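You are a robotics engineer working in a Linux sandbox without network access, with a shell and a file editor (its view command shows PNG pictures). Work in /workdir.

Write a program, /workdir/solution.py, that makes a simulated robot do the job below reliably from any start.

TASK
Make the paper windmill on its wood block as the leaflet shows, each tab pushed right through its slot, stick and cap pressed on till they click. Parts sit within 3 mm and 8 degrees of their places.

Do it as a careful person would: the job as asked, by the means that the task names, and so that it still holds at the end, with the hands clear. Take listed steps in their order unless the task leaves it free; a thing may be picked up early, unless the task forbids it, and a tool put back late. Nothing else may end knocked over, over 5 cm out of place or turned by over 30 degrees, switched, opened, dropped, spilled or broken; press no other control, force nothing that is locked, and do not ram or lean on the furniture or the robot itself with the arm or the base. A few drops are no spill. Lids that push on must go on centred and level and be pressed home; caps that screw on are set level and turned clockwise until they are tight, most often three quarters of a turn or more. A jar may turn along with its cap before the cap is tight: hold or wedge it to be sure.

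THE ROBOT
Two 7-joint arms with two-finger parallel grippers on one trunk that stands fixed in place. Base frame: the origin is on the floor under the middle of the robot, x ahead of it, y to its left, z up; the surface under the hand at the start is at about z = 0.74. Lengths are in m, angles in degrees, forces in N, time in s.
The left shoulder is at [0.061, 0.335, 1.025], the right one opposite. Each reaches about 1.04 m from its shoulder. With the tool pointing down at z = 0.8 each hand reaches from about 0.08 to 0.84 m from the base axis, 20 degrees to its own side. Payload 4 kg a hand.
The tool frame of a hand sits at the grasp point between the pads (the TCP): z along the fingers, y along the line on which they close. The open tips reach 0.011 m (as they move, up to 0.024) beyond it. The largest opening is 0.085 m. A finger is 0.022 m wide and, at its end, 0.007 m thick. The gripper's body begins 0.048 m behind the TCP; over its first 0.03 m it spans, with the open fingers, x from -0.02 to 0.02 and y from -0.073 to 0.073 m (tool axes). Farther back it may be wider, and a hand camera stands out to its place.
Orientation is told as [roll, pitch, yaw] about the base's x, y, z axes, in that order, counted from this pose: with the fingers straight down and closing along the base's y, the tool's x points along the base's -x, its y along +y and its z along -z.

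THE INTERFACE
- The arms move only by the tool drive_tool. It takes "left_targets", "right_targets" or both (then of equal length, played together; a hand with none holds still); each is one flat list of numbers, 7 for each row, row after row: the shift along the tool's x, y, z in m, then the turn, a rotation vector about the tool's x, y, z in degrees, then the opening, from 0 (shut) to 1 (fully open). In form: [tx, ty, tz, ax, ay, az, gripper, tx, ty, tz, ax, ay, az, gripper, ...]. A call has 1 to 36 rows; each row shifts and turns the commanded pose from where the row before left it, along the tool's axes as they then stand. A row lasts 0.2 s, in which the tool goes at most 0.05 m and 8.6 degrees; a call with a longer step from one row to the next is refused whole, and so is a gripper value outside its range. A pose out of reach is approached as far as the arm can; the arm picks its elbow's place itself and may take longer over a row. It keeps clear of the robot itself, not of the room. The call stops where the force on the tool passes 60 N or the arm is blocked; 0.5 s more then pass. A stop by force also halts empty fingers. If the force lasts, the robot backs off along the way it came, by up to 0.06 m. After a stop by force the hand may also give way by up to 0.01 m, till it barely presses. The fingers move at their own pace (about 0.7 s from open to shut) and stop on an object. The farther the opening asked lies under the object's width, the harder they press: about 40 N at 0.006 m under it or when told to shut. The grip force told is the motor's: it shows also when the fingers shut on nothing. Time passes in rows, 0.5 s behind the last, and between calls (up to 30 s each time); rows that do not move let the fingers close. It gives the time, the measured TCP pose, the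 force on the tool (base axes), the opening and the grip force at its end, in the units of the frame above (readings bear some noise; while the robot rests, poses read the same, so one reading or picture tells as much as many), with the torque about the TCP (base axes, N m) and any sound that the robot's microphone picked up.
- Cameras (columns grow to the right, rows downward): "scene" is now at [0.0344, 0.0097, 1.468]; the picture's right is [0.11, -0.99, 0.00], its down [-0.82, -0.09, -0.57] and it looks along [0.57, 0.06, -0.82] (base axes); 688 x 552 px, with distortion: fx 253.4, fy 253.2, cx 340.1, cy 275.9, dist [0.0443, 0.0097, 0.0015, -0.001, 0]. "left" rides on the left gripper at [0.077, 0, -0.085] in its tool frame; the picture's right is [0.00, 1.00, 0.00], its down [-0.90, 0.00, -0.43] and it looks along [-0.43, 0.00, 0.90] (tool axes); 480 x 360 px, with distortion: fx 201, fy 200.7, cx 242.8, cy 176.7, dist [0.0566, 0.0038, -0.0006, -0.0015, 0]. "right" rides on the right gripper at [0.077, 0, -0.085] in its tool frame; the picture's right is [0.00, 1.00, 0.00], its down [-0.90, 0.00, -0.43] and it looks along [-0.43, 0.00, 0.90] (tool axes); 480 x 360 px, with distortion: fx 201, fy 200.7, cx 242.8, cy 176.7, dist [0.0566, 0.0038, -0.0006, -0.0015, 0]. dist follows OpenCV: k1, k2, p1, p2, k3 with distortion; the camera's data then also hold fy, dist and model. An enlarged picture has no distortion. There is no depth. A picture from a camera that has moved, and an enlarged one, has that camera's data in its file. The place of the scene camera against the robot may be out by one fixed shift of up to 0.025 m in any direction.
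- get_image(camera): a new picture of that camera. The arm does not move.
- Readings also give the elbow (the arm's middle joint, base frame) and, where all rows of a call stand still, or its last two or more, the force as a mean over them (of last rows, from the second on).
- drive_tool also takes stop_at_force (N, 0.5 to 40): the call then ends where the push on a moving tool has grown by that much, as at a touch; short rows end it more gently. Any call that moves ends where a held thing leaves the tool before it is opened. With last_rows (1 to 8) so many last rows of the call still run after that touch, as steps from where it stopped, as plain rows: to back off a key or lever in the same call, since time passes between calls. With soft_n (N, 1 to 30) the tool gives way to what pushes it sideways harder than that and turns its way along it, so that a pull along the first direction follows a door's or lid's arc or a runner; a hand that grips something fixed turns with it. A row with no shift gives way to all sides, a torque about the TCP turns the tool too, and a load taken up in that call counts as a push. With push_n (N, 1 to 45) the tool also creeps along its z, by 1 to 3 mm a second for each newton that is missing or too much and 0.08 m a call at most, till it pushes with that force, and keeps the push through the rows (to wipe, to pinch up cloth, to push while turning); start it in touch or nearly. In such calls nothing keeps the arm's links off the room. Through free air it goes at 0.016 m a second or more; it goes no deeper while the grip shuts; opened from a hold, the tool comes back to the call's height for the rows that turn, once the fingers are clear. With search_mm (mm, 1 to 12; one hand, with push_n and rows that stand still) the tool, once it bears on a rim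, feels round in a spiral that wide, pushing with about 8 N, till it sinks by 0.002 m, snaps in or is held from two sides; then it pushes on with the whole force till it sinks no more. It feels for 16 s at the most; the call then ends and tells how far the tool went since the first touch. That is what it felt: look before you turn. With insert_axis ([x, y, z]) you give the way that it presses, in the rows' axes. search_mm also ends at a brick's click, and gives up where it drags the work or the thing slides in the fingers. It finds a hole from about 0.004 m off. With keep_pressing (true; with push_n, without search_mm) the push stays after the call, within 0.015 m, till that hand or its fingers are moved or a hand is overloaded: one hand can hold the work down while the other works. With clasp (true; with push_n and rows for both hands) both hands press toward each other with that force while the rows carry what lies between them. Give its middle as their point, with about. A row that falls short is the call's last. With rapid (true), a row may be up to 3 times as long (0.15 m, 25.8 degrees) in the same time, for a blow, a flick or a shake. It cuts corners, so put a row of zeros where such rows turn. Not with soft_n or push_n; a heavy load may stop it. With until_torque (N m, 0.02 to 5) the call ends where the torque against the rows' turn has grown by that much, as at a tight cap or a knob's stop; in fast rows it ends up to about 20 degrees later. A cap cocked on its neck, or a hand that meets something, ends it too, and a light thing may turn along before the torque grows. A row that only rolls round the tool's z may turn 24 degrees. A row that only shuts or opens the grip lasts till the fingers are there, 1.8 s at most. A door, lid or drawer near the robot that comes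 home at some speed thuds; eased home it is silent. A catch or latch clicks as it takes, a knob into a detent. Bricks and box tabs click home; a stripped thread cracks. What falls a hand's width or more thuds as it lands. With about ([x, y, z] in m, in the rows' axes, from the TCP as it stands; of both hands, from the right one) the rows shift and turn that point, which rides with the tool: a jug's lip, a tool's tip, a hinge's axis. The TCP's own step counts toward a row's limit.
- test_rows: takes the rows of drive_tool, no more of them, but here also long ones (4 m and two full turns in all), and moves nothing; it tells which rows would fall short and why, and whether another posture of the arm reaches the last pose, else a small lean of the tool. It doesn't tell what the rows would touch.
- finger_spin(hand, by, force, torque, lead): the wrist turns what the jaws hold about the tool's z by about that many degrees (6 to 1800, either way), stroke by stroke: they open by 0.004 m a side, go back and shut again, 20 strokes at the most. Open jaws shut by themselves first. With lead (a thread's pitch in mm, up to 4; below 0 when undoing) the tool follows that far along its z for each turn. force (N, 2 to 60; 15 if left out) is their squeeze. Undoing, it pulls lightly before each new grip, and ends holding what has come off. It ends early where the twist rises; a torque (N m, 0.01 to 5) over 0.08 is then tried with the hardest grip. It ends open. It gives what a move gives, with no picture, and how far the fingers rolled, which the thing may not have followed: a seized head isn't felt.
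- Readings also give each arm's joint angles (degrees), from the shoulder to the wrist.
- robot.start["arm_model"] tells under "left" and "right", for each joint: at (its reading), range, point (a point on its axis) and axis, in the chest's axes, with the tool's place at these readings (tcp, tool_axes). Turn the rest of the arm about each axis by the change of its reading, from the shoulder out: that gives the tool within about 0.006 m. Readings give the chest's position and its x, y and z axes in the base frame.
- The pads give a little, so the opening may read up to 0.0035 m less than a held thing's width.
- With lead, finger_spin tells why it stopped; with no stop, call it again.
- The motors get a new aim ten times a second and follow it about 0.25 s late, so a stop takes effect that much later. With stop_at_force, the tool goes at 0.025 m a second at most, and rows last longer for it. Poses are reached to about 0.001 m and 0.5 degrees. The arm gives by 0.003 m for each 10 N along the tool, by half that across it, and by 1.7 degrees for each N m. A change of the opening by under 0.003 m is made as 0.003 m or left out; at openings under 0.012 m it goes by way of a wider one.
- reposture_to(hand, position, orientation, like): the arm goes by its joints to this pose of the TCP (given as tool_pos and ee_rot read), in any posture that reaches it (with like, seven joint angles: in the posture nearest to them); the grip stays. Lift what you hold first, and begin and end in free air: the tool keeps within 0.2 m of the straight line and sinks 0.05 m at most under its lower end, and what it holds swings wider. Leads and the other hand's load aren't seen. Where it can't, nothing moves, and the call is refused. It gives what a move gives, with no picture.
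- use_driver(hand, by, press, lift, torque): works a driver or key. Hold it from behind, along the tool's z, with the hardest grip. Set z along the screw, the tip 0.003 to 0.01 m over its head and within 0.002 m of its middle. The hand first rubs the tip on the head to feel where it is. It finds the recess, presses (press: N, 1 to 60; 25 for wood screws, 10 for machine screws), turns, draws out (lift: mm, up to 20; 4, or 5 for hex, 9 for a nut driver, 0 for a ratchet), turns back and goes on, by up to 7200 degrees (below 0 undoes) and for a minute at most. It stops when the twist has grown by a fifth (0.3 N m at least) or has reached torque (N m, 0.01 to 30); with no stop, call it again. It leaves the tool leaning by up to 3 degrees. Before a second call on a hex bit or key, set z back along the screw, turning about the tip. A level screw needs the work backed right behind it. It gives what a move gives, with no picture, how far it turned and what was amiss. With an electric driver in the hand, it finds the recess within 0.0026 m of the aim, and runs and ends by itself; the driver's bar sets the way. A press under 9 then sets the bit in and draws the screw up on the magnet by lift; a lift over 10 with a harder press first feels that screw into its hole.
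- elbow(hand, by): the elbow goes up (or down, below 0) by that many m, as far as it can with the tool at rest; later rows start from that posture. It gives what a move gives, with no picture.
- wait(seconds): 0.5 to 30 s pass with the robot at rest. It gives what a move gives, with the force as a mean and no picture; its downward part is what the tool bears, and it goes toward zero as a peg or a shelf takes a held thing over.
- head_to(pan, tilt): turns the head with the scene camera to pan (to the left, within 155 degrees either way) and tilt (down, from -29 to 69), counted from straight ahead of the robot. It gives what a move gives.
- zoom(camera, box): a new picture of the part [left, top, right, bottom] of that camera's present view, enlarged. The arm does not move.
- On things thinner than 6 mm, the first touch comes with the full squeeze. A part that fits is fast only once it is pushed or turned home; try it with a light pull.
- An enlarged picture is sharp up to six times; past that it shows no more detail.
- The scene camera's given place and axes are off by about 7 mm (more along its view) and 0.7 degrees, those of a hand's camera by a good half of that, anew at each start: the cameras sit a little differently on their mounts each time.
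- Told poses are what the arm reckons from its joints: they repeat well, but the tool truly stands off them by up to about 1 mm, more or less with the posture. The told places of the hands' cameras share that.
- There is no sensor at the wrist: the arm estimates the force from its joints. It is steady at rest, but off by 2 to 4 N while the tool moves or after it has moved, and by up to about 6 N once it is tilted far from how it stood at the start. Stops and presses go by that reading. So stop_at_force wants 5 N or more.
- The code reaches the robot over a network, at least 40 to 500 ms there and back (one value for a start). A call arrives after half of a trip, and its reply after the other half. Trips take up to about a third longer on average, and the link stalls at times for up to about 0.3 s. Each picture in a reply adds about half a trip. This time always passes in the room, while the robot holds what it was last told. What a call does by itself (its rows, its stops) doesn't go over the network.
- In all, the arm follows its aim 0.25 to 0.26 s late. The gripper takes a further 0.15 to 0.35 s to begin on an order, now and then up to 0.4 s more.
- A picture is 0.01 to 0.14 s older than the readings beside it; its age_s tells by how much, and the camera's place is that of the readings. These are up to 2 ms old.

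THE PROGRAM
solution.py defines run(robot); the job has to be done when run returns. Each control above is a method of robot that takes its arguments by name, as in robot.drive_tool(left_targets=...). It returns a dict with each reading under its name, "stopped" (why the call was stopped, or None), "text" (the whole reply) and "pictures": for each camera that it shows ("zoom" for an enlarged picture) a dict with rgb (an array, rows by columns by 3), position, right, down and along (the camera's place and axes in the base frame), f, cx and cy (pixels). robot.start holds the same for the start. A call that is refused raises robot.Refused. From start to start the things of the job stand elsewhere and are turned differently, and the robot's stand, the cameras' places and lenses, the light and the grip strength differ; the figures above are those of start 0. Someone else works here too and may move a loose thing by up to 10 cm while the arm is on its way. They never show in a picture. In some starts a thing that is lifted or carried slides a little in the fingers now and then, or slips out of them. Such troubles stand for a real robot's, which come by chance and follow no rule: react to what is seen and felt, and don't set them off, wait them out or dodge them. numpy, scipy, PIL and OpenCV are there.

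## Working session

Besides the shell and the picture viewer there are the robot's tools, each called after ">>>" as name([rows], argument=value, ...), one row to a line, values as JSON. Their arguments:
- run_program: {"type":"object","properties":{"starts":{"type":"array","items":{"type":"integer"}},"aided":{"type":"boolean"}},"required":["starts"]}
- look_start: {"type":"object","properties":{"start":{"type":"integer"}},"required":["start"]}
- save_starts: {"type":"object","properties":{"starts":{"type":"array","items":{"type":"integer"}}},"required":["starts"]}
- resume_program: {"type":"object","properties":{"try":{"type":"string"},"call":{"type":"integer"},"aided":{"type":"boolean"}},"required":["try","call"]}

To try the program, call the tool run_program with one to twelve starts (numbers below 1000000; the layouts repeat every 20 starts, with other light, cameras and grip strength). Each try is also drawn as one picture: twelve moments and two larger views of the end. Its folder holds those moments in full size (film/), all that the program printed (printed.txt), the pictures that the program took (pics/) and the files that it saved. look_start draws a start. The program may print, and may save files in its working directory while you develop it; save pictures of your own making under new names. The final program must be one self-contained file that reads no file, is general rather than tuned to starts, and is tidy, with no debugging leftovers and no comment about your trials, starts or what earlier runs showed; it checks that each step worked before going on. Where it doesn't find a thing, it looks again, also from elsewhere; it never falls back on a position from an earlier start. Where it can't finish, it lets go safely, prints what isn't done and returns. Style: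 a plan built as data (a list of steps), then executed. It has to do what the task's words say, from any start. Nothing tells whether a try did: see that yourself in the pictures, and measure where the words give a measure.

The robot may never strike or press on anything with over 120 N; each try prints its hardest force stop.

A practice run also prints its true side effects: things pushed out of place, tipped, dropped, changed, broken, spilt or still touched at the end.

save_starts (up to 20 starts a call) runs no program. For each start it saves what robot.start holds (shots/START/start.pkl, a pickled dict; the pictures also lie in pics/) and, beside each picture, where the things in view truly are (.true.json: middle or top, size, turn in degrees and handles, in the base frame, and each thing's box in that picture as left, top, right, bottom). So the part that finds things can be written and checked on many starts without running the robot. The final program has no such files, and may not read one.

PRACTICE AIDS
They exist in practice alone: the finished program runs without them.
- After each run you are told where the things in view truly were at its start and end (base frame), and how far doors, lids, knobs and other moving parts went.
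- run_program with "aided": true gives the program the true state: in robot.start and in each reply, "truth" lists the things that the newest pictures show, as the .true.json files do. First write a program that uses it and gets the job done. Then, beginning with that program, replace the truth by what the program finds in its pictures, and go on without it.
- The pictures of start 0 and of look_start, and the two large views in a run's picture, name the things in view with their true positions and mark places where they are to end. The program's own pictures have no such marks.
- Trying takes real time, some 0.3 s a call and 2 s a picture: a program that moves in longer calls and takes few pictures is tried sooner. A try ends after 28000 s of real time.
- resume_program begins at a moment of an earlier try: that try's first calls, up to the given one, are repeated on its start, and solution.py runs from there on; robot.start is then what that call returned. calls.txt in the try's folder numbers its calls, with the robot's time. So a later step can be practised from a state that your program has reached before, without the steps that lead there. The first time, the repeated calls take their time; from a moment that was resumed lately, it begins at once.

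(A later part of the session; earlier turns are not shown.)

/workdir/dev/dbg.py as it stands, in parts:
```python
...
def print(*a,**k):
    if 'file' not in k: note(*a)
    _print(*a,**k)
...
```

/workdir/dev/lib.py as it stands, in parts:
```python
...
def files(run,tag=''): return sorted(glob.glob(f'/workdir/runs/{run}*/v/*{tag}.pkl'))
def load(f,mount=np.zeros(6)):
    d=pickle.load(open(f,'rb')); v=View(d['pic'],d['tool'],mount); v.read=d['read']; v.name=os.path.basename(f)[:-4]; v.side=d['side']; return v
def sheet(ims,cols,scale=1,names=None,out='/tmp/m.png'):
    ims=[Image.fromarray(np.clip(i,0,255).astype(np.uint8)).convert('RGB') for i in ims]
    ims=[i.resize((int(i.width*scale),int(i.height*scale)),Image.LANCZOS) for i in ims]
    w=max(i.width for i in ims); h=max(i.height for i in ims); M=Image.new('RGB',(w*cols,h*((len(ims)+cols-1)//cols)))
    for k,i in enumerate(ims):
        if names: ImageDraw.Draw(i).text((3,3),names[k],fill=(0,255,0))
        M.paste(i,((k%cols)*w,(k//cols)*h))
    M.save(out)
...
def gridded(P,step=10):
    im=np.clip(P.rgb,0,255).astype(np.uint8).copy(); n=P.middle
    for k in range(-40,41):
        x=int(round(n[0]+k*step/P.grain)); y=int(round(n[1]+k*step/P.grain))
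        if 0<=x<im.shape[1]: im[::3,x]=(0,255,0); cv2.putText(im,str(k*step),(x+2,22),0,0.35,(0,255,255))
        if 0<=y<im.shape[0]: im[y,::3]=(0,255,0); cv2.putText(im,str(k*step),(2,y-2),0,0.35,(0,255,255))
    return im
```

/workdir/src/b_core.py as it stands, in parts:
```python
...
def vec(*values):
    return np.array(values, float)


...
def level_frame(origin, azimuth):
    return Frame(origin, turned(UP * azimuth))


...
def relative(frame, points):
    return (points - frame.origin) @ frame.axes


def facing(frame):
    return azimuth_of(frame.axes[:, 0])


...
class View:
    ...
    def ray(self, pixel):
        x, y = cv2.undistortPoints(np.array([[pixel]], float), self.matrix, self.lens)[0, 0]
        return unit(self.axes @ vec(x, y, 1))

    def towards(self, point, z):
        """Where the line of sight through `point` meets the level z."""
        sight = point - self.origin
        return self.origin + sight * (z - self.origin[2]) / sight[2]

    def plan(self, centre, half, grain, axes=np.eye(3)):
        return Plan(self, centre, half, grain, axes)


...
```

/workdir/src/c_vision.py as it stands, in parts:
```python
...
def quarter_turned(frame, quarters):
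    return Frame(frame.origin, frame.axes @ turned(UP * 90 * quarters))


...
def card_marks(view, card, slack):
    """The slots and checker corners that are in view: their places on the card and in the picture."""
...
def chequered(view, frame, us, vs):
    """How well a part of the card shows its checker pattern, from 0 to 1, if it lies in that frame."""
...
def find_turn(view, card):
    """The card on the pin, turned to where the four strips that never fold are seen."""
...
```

View /tmp/m.png

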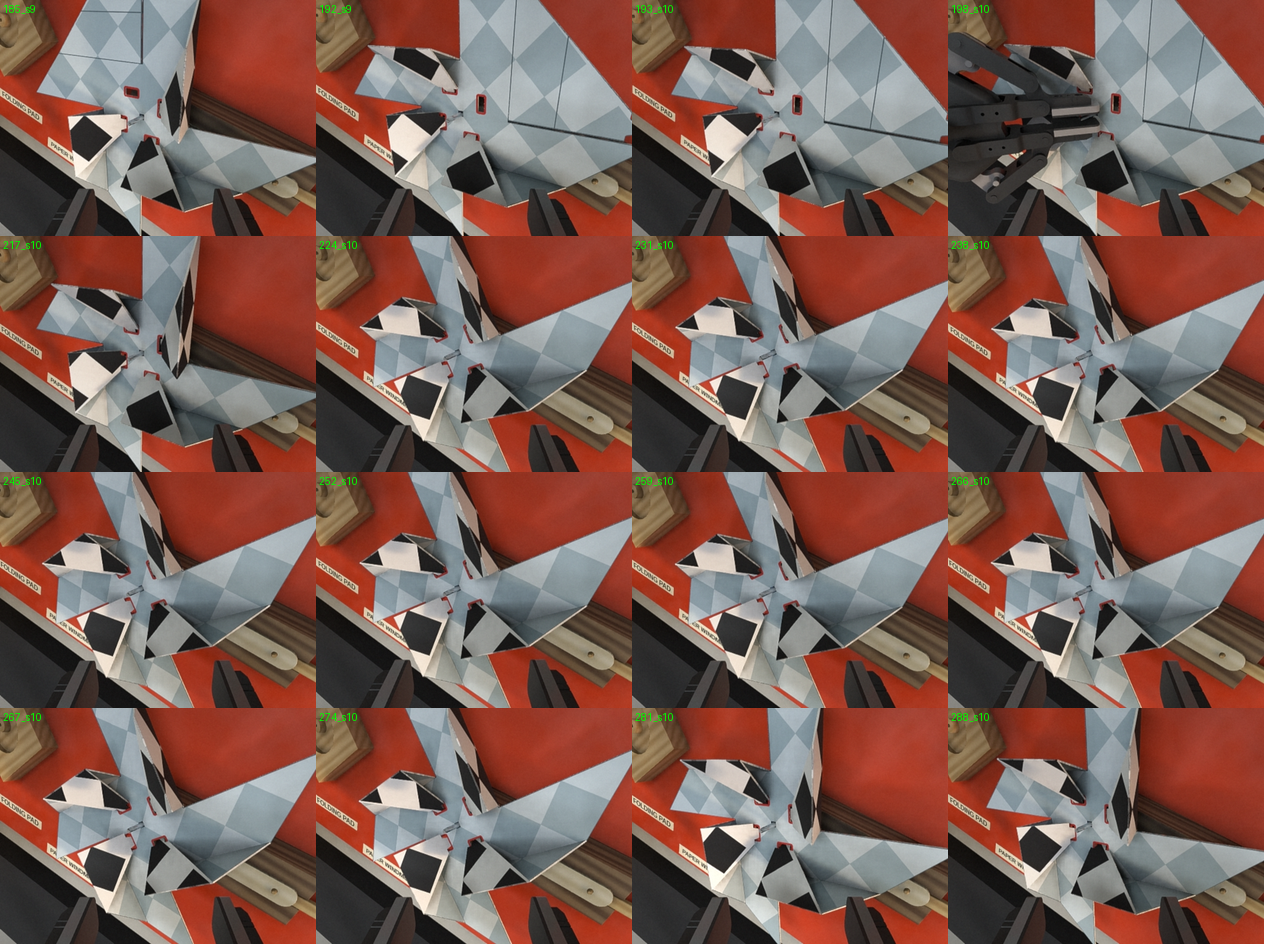

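```bash
cd /workdir; cat > /tmp/t.py <<'E'
exec(open('/workdir/dev/lib.py').read())
d=pickle.load(open('/workdir/runs/028_start4/job_s9.pkl','rb')); m=d['_h']['right'][0]; o=d['hub'][1][0]
ims=[]
for f in files('028_start4','s10'):
    v=load(f,m)
    if int(v.name[:3]) not in (217,224,245,274,281): continue
    c=find_turn(v,level_frame(o+vec(-2,1.5,0),-60)); mk=card_marks(v,c,8)
    print(v.name,round(facing(c),1),np.array([chequered(v,quarter_turned(c,q),(47,100),(-40,-3)) for q in range(4)]),[(s[:2].round(),(relative(c,v.towards(v.origin+v.ray(p),o[2]))-s)[:2].round(1)) for s,p in mk])
    if v.name[:3] in('224','281'): ims.append(gridded(v.plan(c.origin,140,0.5,c.axes),47)[::-1])
sheet(ims,2)
E
python3 /tmp/t.py; sed -n '/^275 /,/^281 /p' runs/028_start4/log.txt | cut -c1-150 | head -7
```

```text
217_s10 -71.5 [0.71 0.6  0.45 0.41] [(array([20., 11.]), array([ 1.4, -0.4])), (array([23., 70.]), array([ 2.8, -0.3])), (array([-70.,  23.]), array([1.5, 1.5])), (array([ 70., -23.]), array([ 0.9, -1.7]))]
224_s10 -43.0 [0.4  0.64 0.55 0.29] [(array([23., 70.]), array([ 1.4, -0.6])), (array([-70.,  23.]), array([ 1.1, -0.3])), (array([ 70., -23.]), array([ 1.8, -0.9]))]
245_s10 -43.5 [0.38 0.65 0.53 0.29] [(array([23., 70.]), array([ 1.2, -0.4])), (array([-70.,  23.]), array([ 1.4, -0.8])), (array([-23., -70.]), array([ 2.1, -1.6])), (array([ 70., -23.]), array([ 2.4, -0.2]))]
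274_s10 -42.5 [0.39 0.64 0.53 0.28] [(array([23., 70.]), array([ 1.1, -0.4])), (array([-70.,  23.]), array([ 1. , -0.6])), (array([-23., -70.]), array([ 1.6, -1.6])), (array([ 70., -23.]), array([ 2.1, -0.5]))]
281_s10 -68.5 [0.4  0.85 0.56 0.47] [(array([23., 70.]), array([1.6, 0.8])), (array([-70.,  23.]), array([1.5, 0.8])), (array([ 70., -23.]), array([2. , 0.7]))]
275 s10 504.8 r 11 [ 374.6 -219.3  838.4] [0.1, 0.1, 141.5] w 0.0 F [0.7, -1.7, -0.6] J [ 61  32  58 126 -41  44 -14] E [ 178 -133 1378] 
276 s10 505.7 r 2 [ 375.8 -219.3  827. ] [0.0, 0.1, 141.5] w 0.0 F [-0.8, -0.6, -1.0] J [ 59  34  56 126 -43  42 -12] E [ 188 -131 1373] 
277 s10 508.7 r 12 [ 337.2 -179.5  827.5] [-0.2, 0.2, 116.2] w 0.0 F [0.1, -0.7, -2.0] J [ 74  35  64 130 -48  44 -40] E [ 137  -94 1365] 
278 s10 511.1 r 9 [ 334.2 -179.2  826.6] [0.1, -0.1, 109.7] w 0.0 F [-0.9, 1.3, -1.8] J [ 75  36  66 130 -50  46 -44] E [ 135  -87 1360] 
279 s10 512.2 r 3 [ 335.  -179.2  892.1] [0.1, -0.4, 110.1] w 0.0 F [0.6, -0.6, -1.4] J [ 84  29  78 125 -36  54 -55] E [  91 -122 1389] 
280 s10 515.7 r 14 [ 435.6 -198.6  908.8] [-29.8, -0.1, -160.0] w 0.0604 F [-1.5, 0.6, -1.7] J [ 24  32  38 106 -46  74  56] E [ 269 -243 1380] 
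282 s10 517.7 r 6 [ 486.3 -214.5  838.3] [0.0, 0.2, -155.9] w 0.0 F [0.4, 0.7, -0.9] J [ 44  38  44 106 -35  50  41] E [ 255 -150 1352] 
```

View /tmp/m.png

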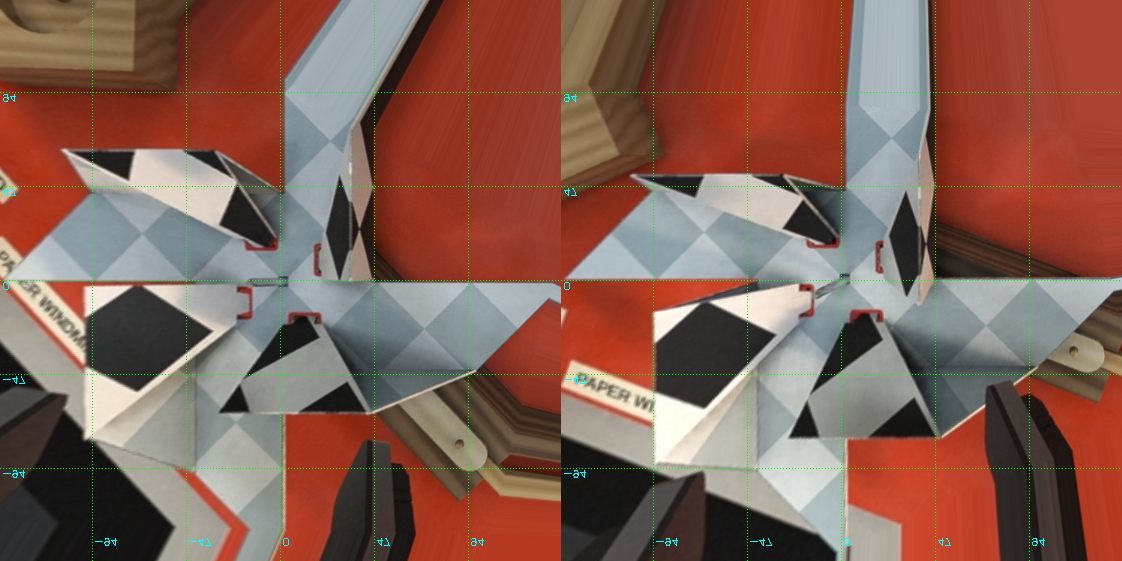

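```bash
cd /workdir; sed -n '/^26[5-9] /,/^27[3] /p' runs/028_start4/log.txt | cut -c1-140 | head -8; grep -n -B1 -A1 "did not turn" runs/028_start4/printed.txt | cut -c1-150; grep -c . runs/028_start4/log.txt; sed -n '/^28[2-9] /p' runs/028_start4/log.txt | cut -c1-100
```

```text
265 s10 487.7 r 11 [ 436.2 -198.4  909.3] [-29.9, -0.2, -159.7] w 0.0604 F [-0.8, 0.9, -2.0] J [ 25  32  39 106 -46  75  57] E [ 271 -239 13
268 s10 490.2 r 7 [ 315.1 -196.5  838.3] [0.2, 0.2, -174.6] w 0.0 F [-1.7, 0.0, -0.3] J [ 69  26  55 134 -36  36  19] E [ 133 -159 1402] 
269 s10 491.1 r 2 [ 316.  -196.8  826.3] [-0.2, 0.1, -174.6] w 0.0 F [0.7, 0.1, -2.4] J [ 66  27  52 134 -40  34  22] E [ 147 -154 1397] 
270 s10 495.5 r 19 [ 421.8 -249.8  826.7] [-0.1, -0.4, -121.1] w 0.0 F [-0.7, -0.3, -1.8] J [ 38  31  35 119 -28  39  75] E [ 236 -200 1384]
271 s10 498.1 r 10 [ 431.  -258.2  827. ] [0.0, 0.3, -115.0] w 0.0 F [-0.3, -0.2, -1.8] J [ 34  31  33 118 -27  38  81] E [ 244 -213 1385] 
272 s10 499.3 r 3 [ 431.2 -257.7  892.2] [0.0, 0.4, -115.0] w 0.0 F [-0.2, 0.7, -1.3] J [ 40  24  39 114 -20  49  75] E [ 196 -226 1409] 
273 s10 501.7 r 9 [ 436.3 -198.7  909.1] [-29.8, -0.2, -159.8] w 0.0604 F [-0.3, 0.4, -1.3] J [ 24  32  38 106 -46  74  56] E [ 270 -244 137
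81-  #212 seat 78.0 150.2 yaw 20.0 tilt 2 FR [0.7, -0.1, -2.5] FL [-2.4, 4.3, 20.7] clicks 5
82:Trying to fold vane 4 and push its tab through its slot: the card did not turn as far as it should.
83-  #291 clamp [ 1.56 -1.41 -0.86] [-3.   4.8 22.5]
290
282 s10 517.7 r 6 [ 486.3 -214.5  838.3] [0.0, 0.2, -155.9] w 0.0 F [0.4, 0.7, -0.9] J [ 44  38  44 
283 s10 518.8 r 2 [ 485.4 -214.4  827.2] [-0.1, -0.2, -156.1] w 0.0 F [-1.2, -0.1, -0.8] J [ 44  40 
284 s10 519.8 r 2 [ 479.8 -217.5  827.5] [-0.1, -0.1, -156.2] w 0.0 F [0.4, 0.2, -1.7] J [ 44  39  4
285 s10 522.0 r 8 [ 479.  -219.   825.9] [-0.1, 0.1, -159.6] w 0.0 F [-1.3, -1.0, -0.9] J [ 44  39  
286 s10 523.1 r 3 [ 479.6 -218.1  892.3] [0.4, 0.3, -160.1] w 0.0 F [-1.2, 0.4, -2.3] J [ 48  33  50
287 s10 525.0 r 6 [ 435.2 -198.   909.8] [-30.2, -0.1, -160.0] w 0.0604 F [-0.2, 2.1, -0.9] J [ 24  
289 s10 526.6 l 4 [413.8 -91.7 857.1] [0.0, -43.3, -70.2] w 0.0089 F [0.2, -0.1, -3.7] J [  32   35 
```

```bash
cd /workdir && wc -l src/*.py dev/*.py && cat dev/mk.sh
```

```text
   13 src/a_head.py
  464 src/b_core.py
  302 src/c_vision.py
  345 src/d_job.py
   71 src/e_card.py
  196 src/f_fold.py
   58 src/z_plan.py
  101 dev/base.py
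   59 dev/dbg.py
   17 dev/e1.py
   27 dev/e2.py
   32 dev/e3.py
   14 dev/e4.py
   29 dev/e5.py
   42 dev/e6.py
   35 dev/e7.py
   36 dev/e8.py
   28 dev/e9.py
   34 dev/fake.py
   46 dev/kin.py
   26 dev/lib.py
   15 dev/mont.py
    8 dev/show.py
   10 dev/t1.py
   11 dev/t2.py
   35 dev/vis.py
   12 dev/x1.py
 2066 total
#!/bin/bash
# mk.sh TAIL [job.pkl|-] [FIRST] [LAST] -> solution.py with debug hooks
cd /workdir
cat src/*.py dev/dbg.py > solution.py
if [ -f "$2" ]; then echo "BLOB='$(base64 -w0 $2)'" >> solution.py; else echo "BLOB=None" >> solution.py; fi
echo "FIRST,LAST=${3:-0},${4:-99}" >> solution.py
cat $1 >> solution.py
python3 -m pyflakes solution.py 2>/dev/null | grep -v 'imported but' ; python3 -c "compile(open('/workdir/solution.py').read(),'s','exec')"
```

```bash
cd /workdir && cat src/a_head.py src/b_core.py
```

```text
"""Build the paper windmill on its wood block, in the order of the leaflet.

Lengths are in millimetres, angles in degrees and forces in newtons, in the robot's base frame unless said otherwise.
"""
from collections import namedtuple
from itertools import product

import cv2
import numpy as np
from scipy import ndimage
from scipy.optimize import least_squares
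from scipy.spatial.transform import Rotation


# ---------------------------------------------------------------- geometry

UP = np.array([0.0, 0.0, 1.0])
DOWNWARD = np.diag([-1.0, 1.0, -1.0])

# A hand's pose: the point midway between the fingertips, the tool's axes as columns, and the opening.
Pose = namedtuple("Pose", "tip rot gap")
# A thing's place: a point of it and its axes as columns.
Frame = namedtuple("Frame", "origin axes")
Box = namedtuple("Box", "frame half")


class Failed(Exception):
    """A step did not work."""


def vec(*values):
    return np.array(values, float)


def unit(v):
    return v / np.linalg.norm(v)


def polar(angle):
    return vec(np.cos(np.radians(angle)), np.sin(np.radians(angle)))


def heading(azimuth):
    return np.append(polar(azimuth), 0.0)


def azimuth_of(v):
    return np.degrees(np.arctan2(v[1], v[0]))


def wrap(angle, period=360.0):
    return (angle + period / 2) % period - period / 2


def turned(rotvec):
    return Rotation.from_rotvec(rotvec, degrees=True).as_matrix()


def rotvec_of(matrix):
    return Rotation.from_matrix(matrix).as_rotvec(degrees=True)


def flat(v):
    return vec(v[0], v[1], 0.0)


def at_height(v, z):
    return vec(v[0], v[1], z)


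def attitude(azimuth, lean, camera=180.0):
    """Tool axes of a hand whose wrist leans towards `azimuth`; its camera is `camera` degrees round from there."""
    return turned(heading(azimuth + 90) * lean) @ turned(UP * (azimuth + camera + 180)) @ DOWNWARD


def swing_and_twist(rot):
    """Split tool axes into the lean from the vertical and the roll of the wrist."""
    axis = np.cross(UP, -rot[:, 2])
    size = np.linalg.norm(axis)
    swing = axis / max(size, 1e-9) * np.degrees(np.arctan2(size, -rot[2, 2]))
    return swing, azimuth_of((turned(-swing) @ rot @ DOWNWARD)[:, 0])


def between(a, b, count, laps=0):
    """`count` even steps from pose a to pose b; the wrist rolls the short way plus so many full laps."""
    (swing0, twist0), (swing1, twist1) = swing_and_twist(a.rot), swing_and_twist(b.rot)
    roll = wrap(twist1 - twist0) + 360 * laps
    return [Pose(a.tip + s * (b.tip - a.tip),
                 turned(swing0 + s * (swing1 - swing0)) @ turned(UP * (twist0 + s * roll)) @ DOWNWARD,
                 a.gap + s * (b.gap - a.gap)) for s in np.arange(1, count + 1) / count]


def subdivided(start, poses, step, turn, laps=0):
    """The poses with enough in between that none is over `step` mm and `turn` degrees from the one before."""
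    fine = []
    for before, after in zip([start, *poses], poses):
        probe = [before, *between(before, after, 12, laps)]
        need = max(max(np.linalg.norm(b.tip - a.tip) / step, np.linalg.norm(tcp_of(b) - tcp_of(a)) / 47,
                       np.linalg.norm(rotvec_of(a.rot.T @ b.rot)) / turn) for a, b in zip(probe, probe[1:]))
        fine += between(before, after, max(1, int(np.ceil(12 * need - 0.02))), laps)
    return fine


def finger_reach(gap):
    """How far the fingertips stand beyond the TCP."""
    return np.sqrt(57.15 ** 2 - (gap / 2 - 5.2) ** 2) - 32.6


def tcp_of(pose):
    return pose.tip - pose.rot[:, 2] * finger_reach(pose.gap)


def shifted(pose, by):
    return pose._replace(tip=pose.tip + by)


def opened(pose, gap):
    """The same hand with another opening."""
    return Pose(tcp_of(pose) + pose.rot[:, 2] * finger_reach(gap), pose.rot, gap)


def level_frame(origin, azimuth):
    return Frame(origin, turned(UP * azimuth))


def within(frame, u, v, z=0.0):
    return frame.origin + frame.axes @ vec(u, v, z)


def relative(frame, points):
    return (points - frame.origin) @ frame.axes


def facing(frame):
    return azimuth_of(frame.axes[:, 0])


def carried(thing, before, after):
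    """Where a held thing is once the hand has gone from one pose to another."""
    turn = after.rot @ before.rot.T
    return Frame(after.tip + turn @ (thing.origin - before.tip), turn @ thing.axes)


def carrying(pose, thing, goal):
    """The pose that brings a thing, held in the given pose, to `goal`."""
    turn = goal.axes @ thing.axes.T
    return Pose(goal.origin + turn @ (pose.tip - thing.origin), turn @ pose.rot, pose.gap)


def outline(pose):
    """Points on the surface of the fingers, the gripper's body and its camera."""
    finger = [(0, 0), (7, 0), (0, 6), (13, 7), (0, 13), (13, 14), (0, 21), (13, 22), (0, 30), (16, 32), (30, 44), (42, 62)]
    points = [(x, side * (pose.gap / 2 + out), -back) for side in (-1, 1) for x in (-11, -4, 4, 11) for out, back in finger]
    points += product((-20, 20), np.linspace(-73, 73, 9), (-72, -88, -102))
    points += [(*42 * polar(angle), -back) for angle in range(0, 360, 30) for back in range(102, 320, 24)]
    points += product((-55, 65, 82, 100), (-22, 0, 22), (-104, -125, -145))
    return pose.tip + np.array(points) @ pose.rot.T


def clearance(pose, boxes):
    """The least distance from the hand to any of the boxes; below 0 where they overlap."""
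    points, least = outline(pose), np.inf
    for box in boxes:
        beyond = np.abs(relative(box.frame, points)) - box.half
        least = min(least, (np.linalg.norm(np.maximum(beyond, 0), axis=1) + np.minimum(beyond.max(1), 0)).min())
    return least


# ---------------------------------------------------------------- the robot

class View:
    """A picture with the place of its camera; `mount` corrects that place by a shift and a turn in tool axes."""

    def __init__(self, picture, tool=np.eye(3), mount=np.zeros(6)):
        self.picture, self.tool, self.mount = picture, tool, mount
        self.rgb = picture["rgb"]
        self.origin = 1000 * np.asarray(picture["position"]) + tool @ mount[:3]
        self.axes = turned(tool @ mount[3:]) @ np.column_stack([picture[k] for k in ("right", "down", "along")])
        self.matrix = np.array([[picture["f"], 0, picture["cx"]],
                                [0, picture.get("fy", picture["f"]), picture["cy"]], [0, 0, 1.0]])
        self.lens = np.asarray(picture.get("dist", np.zeros(5)), float)

    def remounted(self, mount):
        return View(self.picture, self.tool, mount)

    def project(self, points):
        local = (np.asarray(points) - self.origin) @ self.axes
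        x, y = (local[..., i] / np.maximum(local[..., 2], 1e-3) for i in (0, 1))
        k1, k2, p1, p2, k3 = self.lens
        r2 = x * x + y * y
        radial = 1 + r2 * (k1 + r2 * (k2 + r2 * k3))
        bent = np.stack([x * radial + 2 * p1 * x * y + p2 * (r2 + 2 * x * x),
                         y * radial + 2 * p2 * x * y + p1 * (r2 + 2 * y * y)], -1)
        return bent * np.diag(self.matrix)[:2] + self.matrix[:2, 2]

    def ray(self, pixel):
        x, y = cv2.undistortPoints(np.array([[pixel]], float), self.matrix, self.lens)[0, 0]
        return unit(self.axes @ vec(x, y, 1))

    def towards(self, point, z):
        """Where the line of sight through `point` meets the level z."""
        sight = point - self.origin
        return self.origin + sight * (z - self.origin[2]) / sight[2]

    def plan(self, centre, half, grain, axes=np.eye(3)):
        return Plan(self, centre, half, grain, axes)


class Plan:
    """A picture redrawn to scale on a plane: columns run along axes[:, 0], rows along axes[:, 1]."""

    def __init__(self, view, centre, half, grain, axes):
        self.centre, self.grain, self.axes = centre, grain, axes
        self.middle = np.round(np.broadcast_to(half, 2) / grain).astype(int)
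        self.x, self.y = np.meshgrid(*(np.arange(-n, n + 1) * grain for n in self.middle))
        pixels = view.project(centre + self.x[..., None] * axes[:, 0] + self.y[..., None] * axes[:, 1])
        pixels = np.clip(pixels, -10, 1e4).astype(np.float32)
        self.rgb = cv2.remap(view.rgb.astype(np.float32), pixels, None, cv2.INTER_LINEAR, borderMode=cv2.BORDER_REPLICATE)
        self.seen = ((pixels >= 0) & (pixels <= np.array(view.rgb.shape[1::-1]) - 1)).all(-1)

    def point(self, column, row):
        return self.centre + self.axes[:, :2] @ ((vec(column, row) - self.middle) * self.grain)


class Link:
    """The robot's controls, with its latest readings and the clicks it has heard."""

    def __init__(self, robot):
        self.robot, self.readings, self.clicks = robot, dict(robot.start), 0

    def call(self, control, **arguments):
        try:
            reply = getattr(self.robot, control)(**arguments)
        except self.robot.Refused as refusal:
            raise Failed(f"{control} was refused: {refusal}") from None
        self.readings.update(reply)
        heard = " ".join(line for line in reply["text"].splitlines() if line.startswith("heard"))
        self.clicks += heard.count("click") + heard.count("snap")
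        return reply


class Joints:
    """Kinematics of one arm, to foresee how well it follows a path."""

    def __init__(self, start, side):
        model, chest = start["arm_model"][side], np.array(start["chest position"])
        self.home, self.limits = np.array(model["at"]), np.array(model["range"])
        self.points, self.axes = 1000 * (np.array(model["point"]) + chest), np.array(model["axis"])
        self.tcp, self.rot = 1000 * (np.array(model["tcp"]) + chest), np.array(model["tool_axes"]).T
        self.left_bound = np.inf

    def forward(self, angles):
        rot, shift, points, axes = np.eye(3), np.zeros(3), [], []
        for point, axis, turn in zip(self.points, self.axes, turned(self.axes * (angles - self.home)[:, None])):
            points.append(rot @ point + shift)
            axes.append(rot @ axis)
            shift, rot = shift + rot @ (point - turn @ point), rot @ turn
        return rot @ self.tcp + shift, rot @ self.rot, np.array(points), np.array(axes)

    def room(self, angles):
        """How far, in degrees, a posture is from the joints' limits, a stretched elbow and the bound on the left."""
        to_limits = np.minimum(angles - self.limits[:, 0], self.limits[:, 1] - angles) - vec(10, 0, 10, 0, 15, 0, 10)
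        return min(to_limits.min(), angles[3] - 15, (self.left_bound - self.forward(angles)[2][3:, 1].max()) / 3)

    def follow(self, angles, poses, elbow_up=False):
        """The joint angles at each of the poses, as they come with least motion; cut short at a pose out of reach."""
        track = []
        for pose in poses:
            goal = tcp_of(pose)
            for attempt in range(10):
                tcp, rot, points, axes = self.forward(angles)
                error = np.r_[(goal - tcp) / 300, np.radians(rotvec_of(pose.rot @ rot.T))]
                if attempt and np.linalg.norm(error) < 0.004:
                    break
                jacobian = np.r_[np.cross(axes, tcp - points).T / 300, axes.T]
                inverse = jacobian.T @ np.linalg.inv(jacobian @ jacobian.T + 1e-3 * np.eye(6))
                lift = np.r_[np.cross(axes[:3], points[3] - points[:3])[:, 2], 0, 0, 0, 0] / 1500 * (elbow_up and attempt == 0)
                angles = angles + np.clip(np.degrees(inverse @ (error - jacobian @ lift) + lift), -20, 20)
            else:
                break
            track.append(angles)
        return track

    def rooms_along(self, angles, poses, elbow_up=False):
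        """The room at each of the poses; the way out of a tight start is not counted."""
        rooms = np.array([self.room(q) for q in self.follow(angles, poses, elbow_up)] + [-180.0] * len(poses))[:len(poses)]
        leaving = np.logical_and.accumulate(rooms[:-1] > self.room(angles) - 2)
        return np.r_[np.where(leaving, np.maximum(rooms[:-1], 20), rooms[:-1]), rooms[-1]]

    def posture(self, goal):
        """The plain elbow-up posture for a pose, or None where it is out of reach."""
        wrist = tcp_of(goal) - 310 * goal.rot[:, 2] - self.points[1]
        angles = vec(azimuth_of(wrist) * self.axes[0, 2], 25, 0, 85, 0, 70, 0)
        tcp, rot = self.forward(angles)[:2]
        poses = between(Pose(tcp, rot, 85.0), goal, 10)
        track = self.follow(angles, poses, elbow_up=True)
        if len(track) < len(poses):
            return None
        plain = wrap(track[-1])
        flipped = wrap(plain * vec(1, 1, 1, 1, 1, -1, 1) + vec(0, 0, 0, 0, 180, 0, 180))
        return plain if self.room(plain) > min(10, self.room(flipped)) else flipped

    def ease(self, *poses):
        """The least room that the plain postures for these poses have."""
        postures = [self.posture(pose) for pose in poses]
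        return min(-180.0 if q is None else self.room(q) for q in postures)


class Hand:
    """One arm with its gripper and camera."""

    def __init__(self, link, side):
        self.link, self.side = link, side
        self.mount = np.zeros(6)
        self.gap, self.taken_at = 85.0, None
        self.joints = Joints(link.robot.start, side)

    def reading(self, name):
        return np.array(self.link.readings[f"{self.side}_{name}"], float)

    @property
    def tcp(self):
        return 1000 * self.reading("tool_pos")

    @property
    def rot(self):
        return Rotation.from_euler("xyz", self.reading("ee_rot"), degrees=True).as_matrix() @ DOWNWARD

    @property
    def angles(self):
        return self.reading("joint angles")

    @property
    def width(self):
        return 1000 * float(self.reading("grip_width"))

    @property
    def pose(self):
        return Pose(self.tcp + self.rot[:, 2] * finger_reach(self.gap), self.rot, self.gap)

    def move(self, *poses, step=45.0, turn=8.0, **options):
        """Drive through the poses in straight lines; returns why the move was stopped, or None."""
        fine = subdivided(self.pose, poses, step, turn)
        for i in range(0, len(fine), 36):
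            rows, tcp, rot = [], self.tcp, self.rot
            for pose in fine[i:i + 36]:
                rows += [*(rot.T @ (tcp_of(pose) - tcp) / 1000), *rotvec_of(rot.T @ pose.rot), pose.gap / 85]
                tcp, rot, self.gap = tcp_of(pose), pose.rot, pose.gap
            stopped = self.link.call("drive_tool", **{f"{self.side}_targets": [float(x) for x in rows]}, **options)["stopped"]
            if stopped:
                return stopped
        return None

    def go(self, *poses, **options):
        """Drive through the poses, which lie in free air."""
        stopped = self.move(*poses, **options)
        if stopped:
            raise Failed(f"the {self.side} hand was stopped on its way: {stopped}")

    def settle(self, goal):
        """Go to a pose nearby and come to rest there."""
        self.go(goal, goal)
        if not self.is_at(goal, 1.3):
            self.go(goal, goal)

    def feel(self, goal, force=12.0, step=1.0):
        """Creep towards `goal`; tells whether the hand touched something."""
        return self.move(goal, step=step, stop_at_force=force) is not None

    def bear_down(self, goal, step=1.0):
        """Go slowly to `goal`, which the arm's give makes a gentle push; returns how far the hand stays above it."""
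        self.go(goal, goal, step=step)
        return self.pose.tip[2] - goal.tip[2]

    def keep_pressing(self, force):
        """Press straight down, and go on pressing until this hand is moved."""
        self.link.call("drive_tool", **{f"{self.side}_targets": ([0.0] * 6 + [self.gap / 85]) * 8},
                       push_n=force, insert_axis=(-self.rot[2]).tolist(), keep_pressing=True)

    def grip(self, gap):
        self.link.call("drive_tool", **{f"{self.side}_targets": [0.0] * 6 + [gap / 85]})
        self.gap = gap

    def take(self, gap, width, what):
        """Shut the fingers on a thing of that width, and remember where it came from."""
        self.grip(gap)
        self.taken_at = self.pose
        if not self.holds(width):
            raise Failed(f"the fingers missed {what}")

    def holds(self, width):
        return abs(self.width - width) < 3.5

    def release(self, gap):
        self.grip(gap)
        self.taken_at = None

    def rise(self, by, step=12.0):
        self.go(shifted(self.pose, UP * by), step=step)

    def ways(self, start, goal):
        """Ways from pose to pose, the wrist rolling either way: direct, and with an empty hand also by way of the upright."""
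        for laps in (0, 1, -1):
            yield subdivided(start, [goal], 45, 8, laps), 0
            half = between(start, goal, 2, laps)[0]
            out = flat(half.tip - self.joints.points[1])
            upright = Pose(half.tip + unit(out) * (np.clip(np.linalg.norm(out), 400, 600) - np.linalg.norm(out)),
                           turned(-swing_and_twist(half.rot)[0]) @ half.rot, half.gap)
            roll = wrap(swing_and_twist(goal.rot)[1] - swing_and_twist(start.rot)[1]) + 360 * laps
            if abs(roll) < 350 and self.taken_at is None:
                yield subdivided(start, [upright, goal], 45, 8), 8

    def travel(self, goal, height=-np.inf):
        """Go up to `height`, across and down to `goal`, raising the elbow where the arm runs out of room."""
        if self.is_at(goal, 1.5) and self.gap == goal.gap:
            return
        up, over = (pose._replace(tip=at_height(pose.tip, max(height, pose.tip[2]))) for pose in (self.pose, goal))
        rise = subdivided(self.pose, [up], 45, 8) if height > self.pose.tip[2] + 2 else []
        sink = subdivided(over, [goal], 45, 8)
        enough = np.clip(self.joints.ease(goal) - 5, -2, 8)
        ahead = max(((min(self.joints.rooms_along(self.angles, rise + way + sink, True).min(), 20) - len(way) / 4 - cost, rise + way + sink)
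                     for way, cost in self.ways(up, over)), key=lambda rating: rating[0])[1]
        raised = False
        while ahead:
            easy = np.logical_and.accumulate(self.joints.rooms_along(self.angles, ahead) > enough).sum()
            count = len(ahead) if easy == len(ahead) <= 24 else min(easy - 3, 16)
            if count > 0:
                self.go(*ahead[:count], step=47, turn=8.4)
                ahead, raised = ahead[count:], False
            elif raised:
                break
            else:
                self.link.call("elbow", hand=self.side, by=0.2)
                raised = True
        if not self.is_at(goal):
            self.rearrange(goal, height)

    def is_at(self, pose, within_mm=4.0):
        turn = np.linalg.norm(rotvec_of(self.rot @ pose.rot.T))
        return np.linalg.norm(self.pose.tip - pose.tip) < within_mm and turn < within_mm / 2

    def rearrange(self, goal, height):
        """Go to `goal` by the joints, which gets the arm out of an awkward posture."""
        up, over = (pose._replace(tip=at_height(pose.tip, max(height + 50, pose.tip[2])), gap=self.gap) for pose in (self.pose, goal))
        like = self.joints.posture(over)
        if like is None:
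            raise Failed(f"a pose is out of the {self.side} hand's reach")
        self.move(up)
        self.link.call("reposture_to", hand=self.side, position=(tcp_of(over) / 1000).tolist(), like=like.tolist(),
                       orientation=Rotation.from_matrix(over.rot @ DOWNWARD).as_euler("xyz", degrees=True).tolist())
        self.move(goal, goal)
        if not self.is_at(goal):
            raise Failed(f"the {self.side} hand did not get to where it was sent")

    def snap(self):
        return View(self.link.call("get_image", camera=self.side)["pictures"][self.side], self.rot, self.mount)

    def look(self, centre, radius):
        """An enlarged picture of the ball of that radius round `centre`."""
        eye, axes = self.eye(self.pose)
        lens = self.link.robot.start["pictures"][self.side]
        local = (centre - eye) @ axes
        middle = local[:2] / local[2] * lens["f"] + vec(lens["cx"], lens["cy"])
        half = np.clip(lens["f"] * radius * np.linalg.norm(local) / local[2] ** 2, 30, 180) * vec(4 / 3, 1)
        middle = np.clip(middle, half, vec(480, 360) - half)
        box = np.round(np.r_[middle - half, middle + half]).astype(int).tolist()
        return View(self.link.call("zoom", camera=self.side, box=box)["pictures"]["zoom"], self.rot, self.mount)

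    def eye(self, pose):
        """The place and axes of the camera with the hand in that pose."""
        axes = np.column_stack([(0, 1, 0), (-0.903, 0, -0.43), (-0.43, 0, 0.903)])
        return tcp_of(pose) + pose.rot @ (vec(77, 0, -85) + self.mount[:3]), pose.rot @ axes

    def viewpoint(self, eye, rot, gap=85.0):
        """The pose with these tool axes that puts the camera at `eye`."""
        pose = Pose(np.zeros(3), rot, gap)
        return shifted(pose, eye - self.eye(pose)[0])
```

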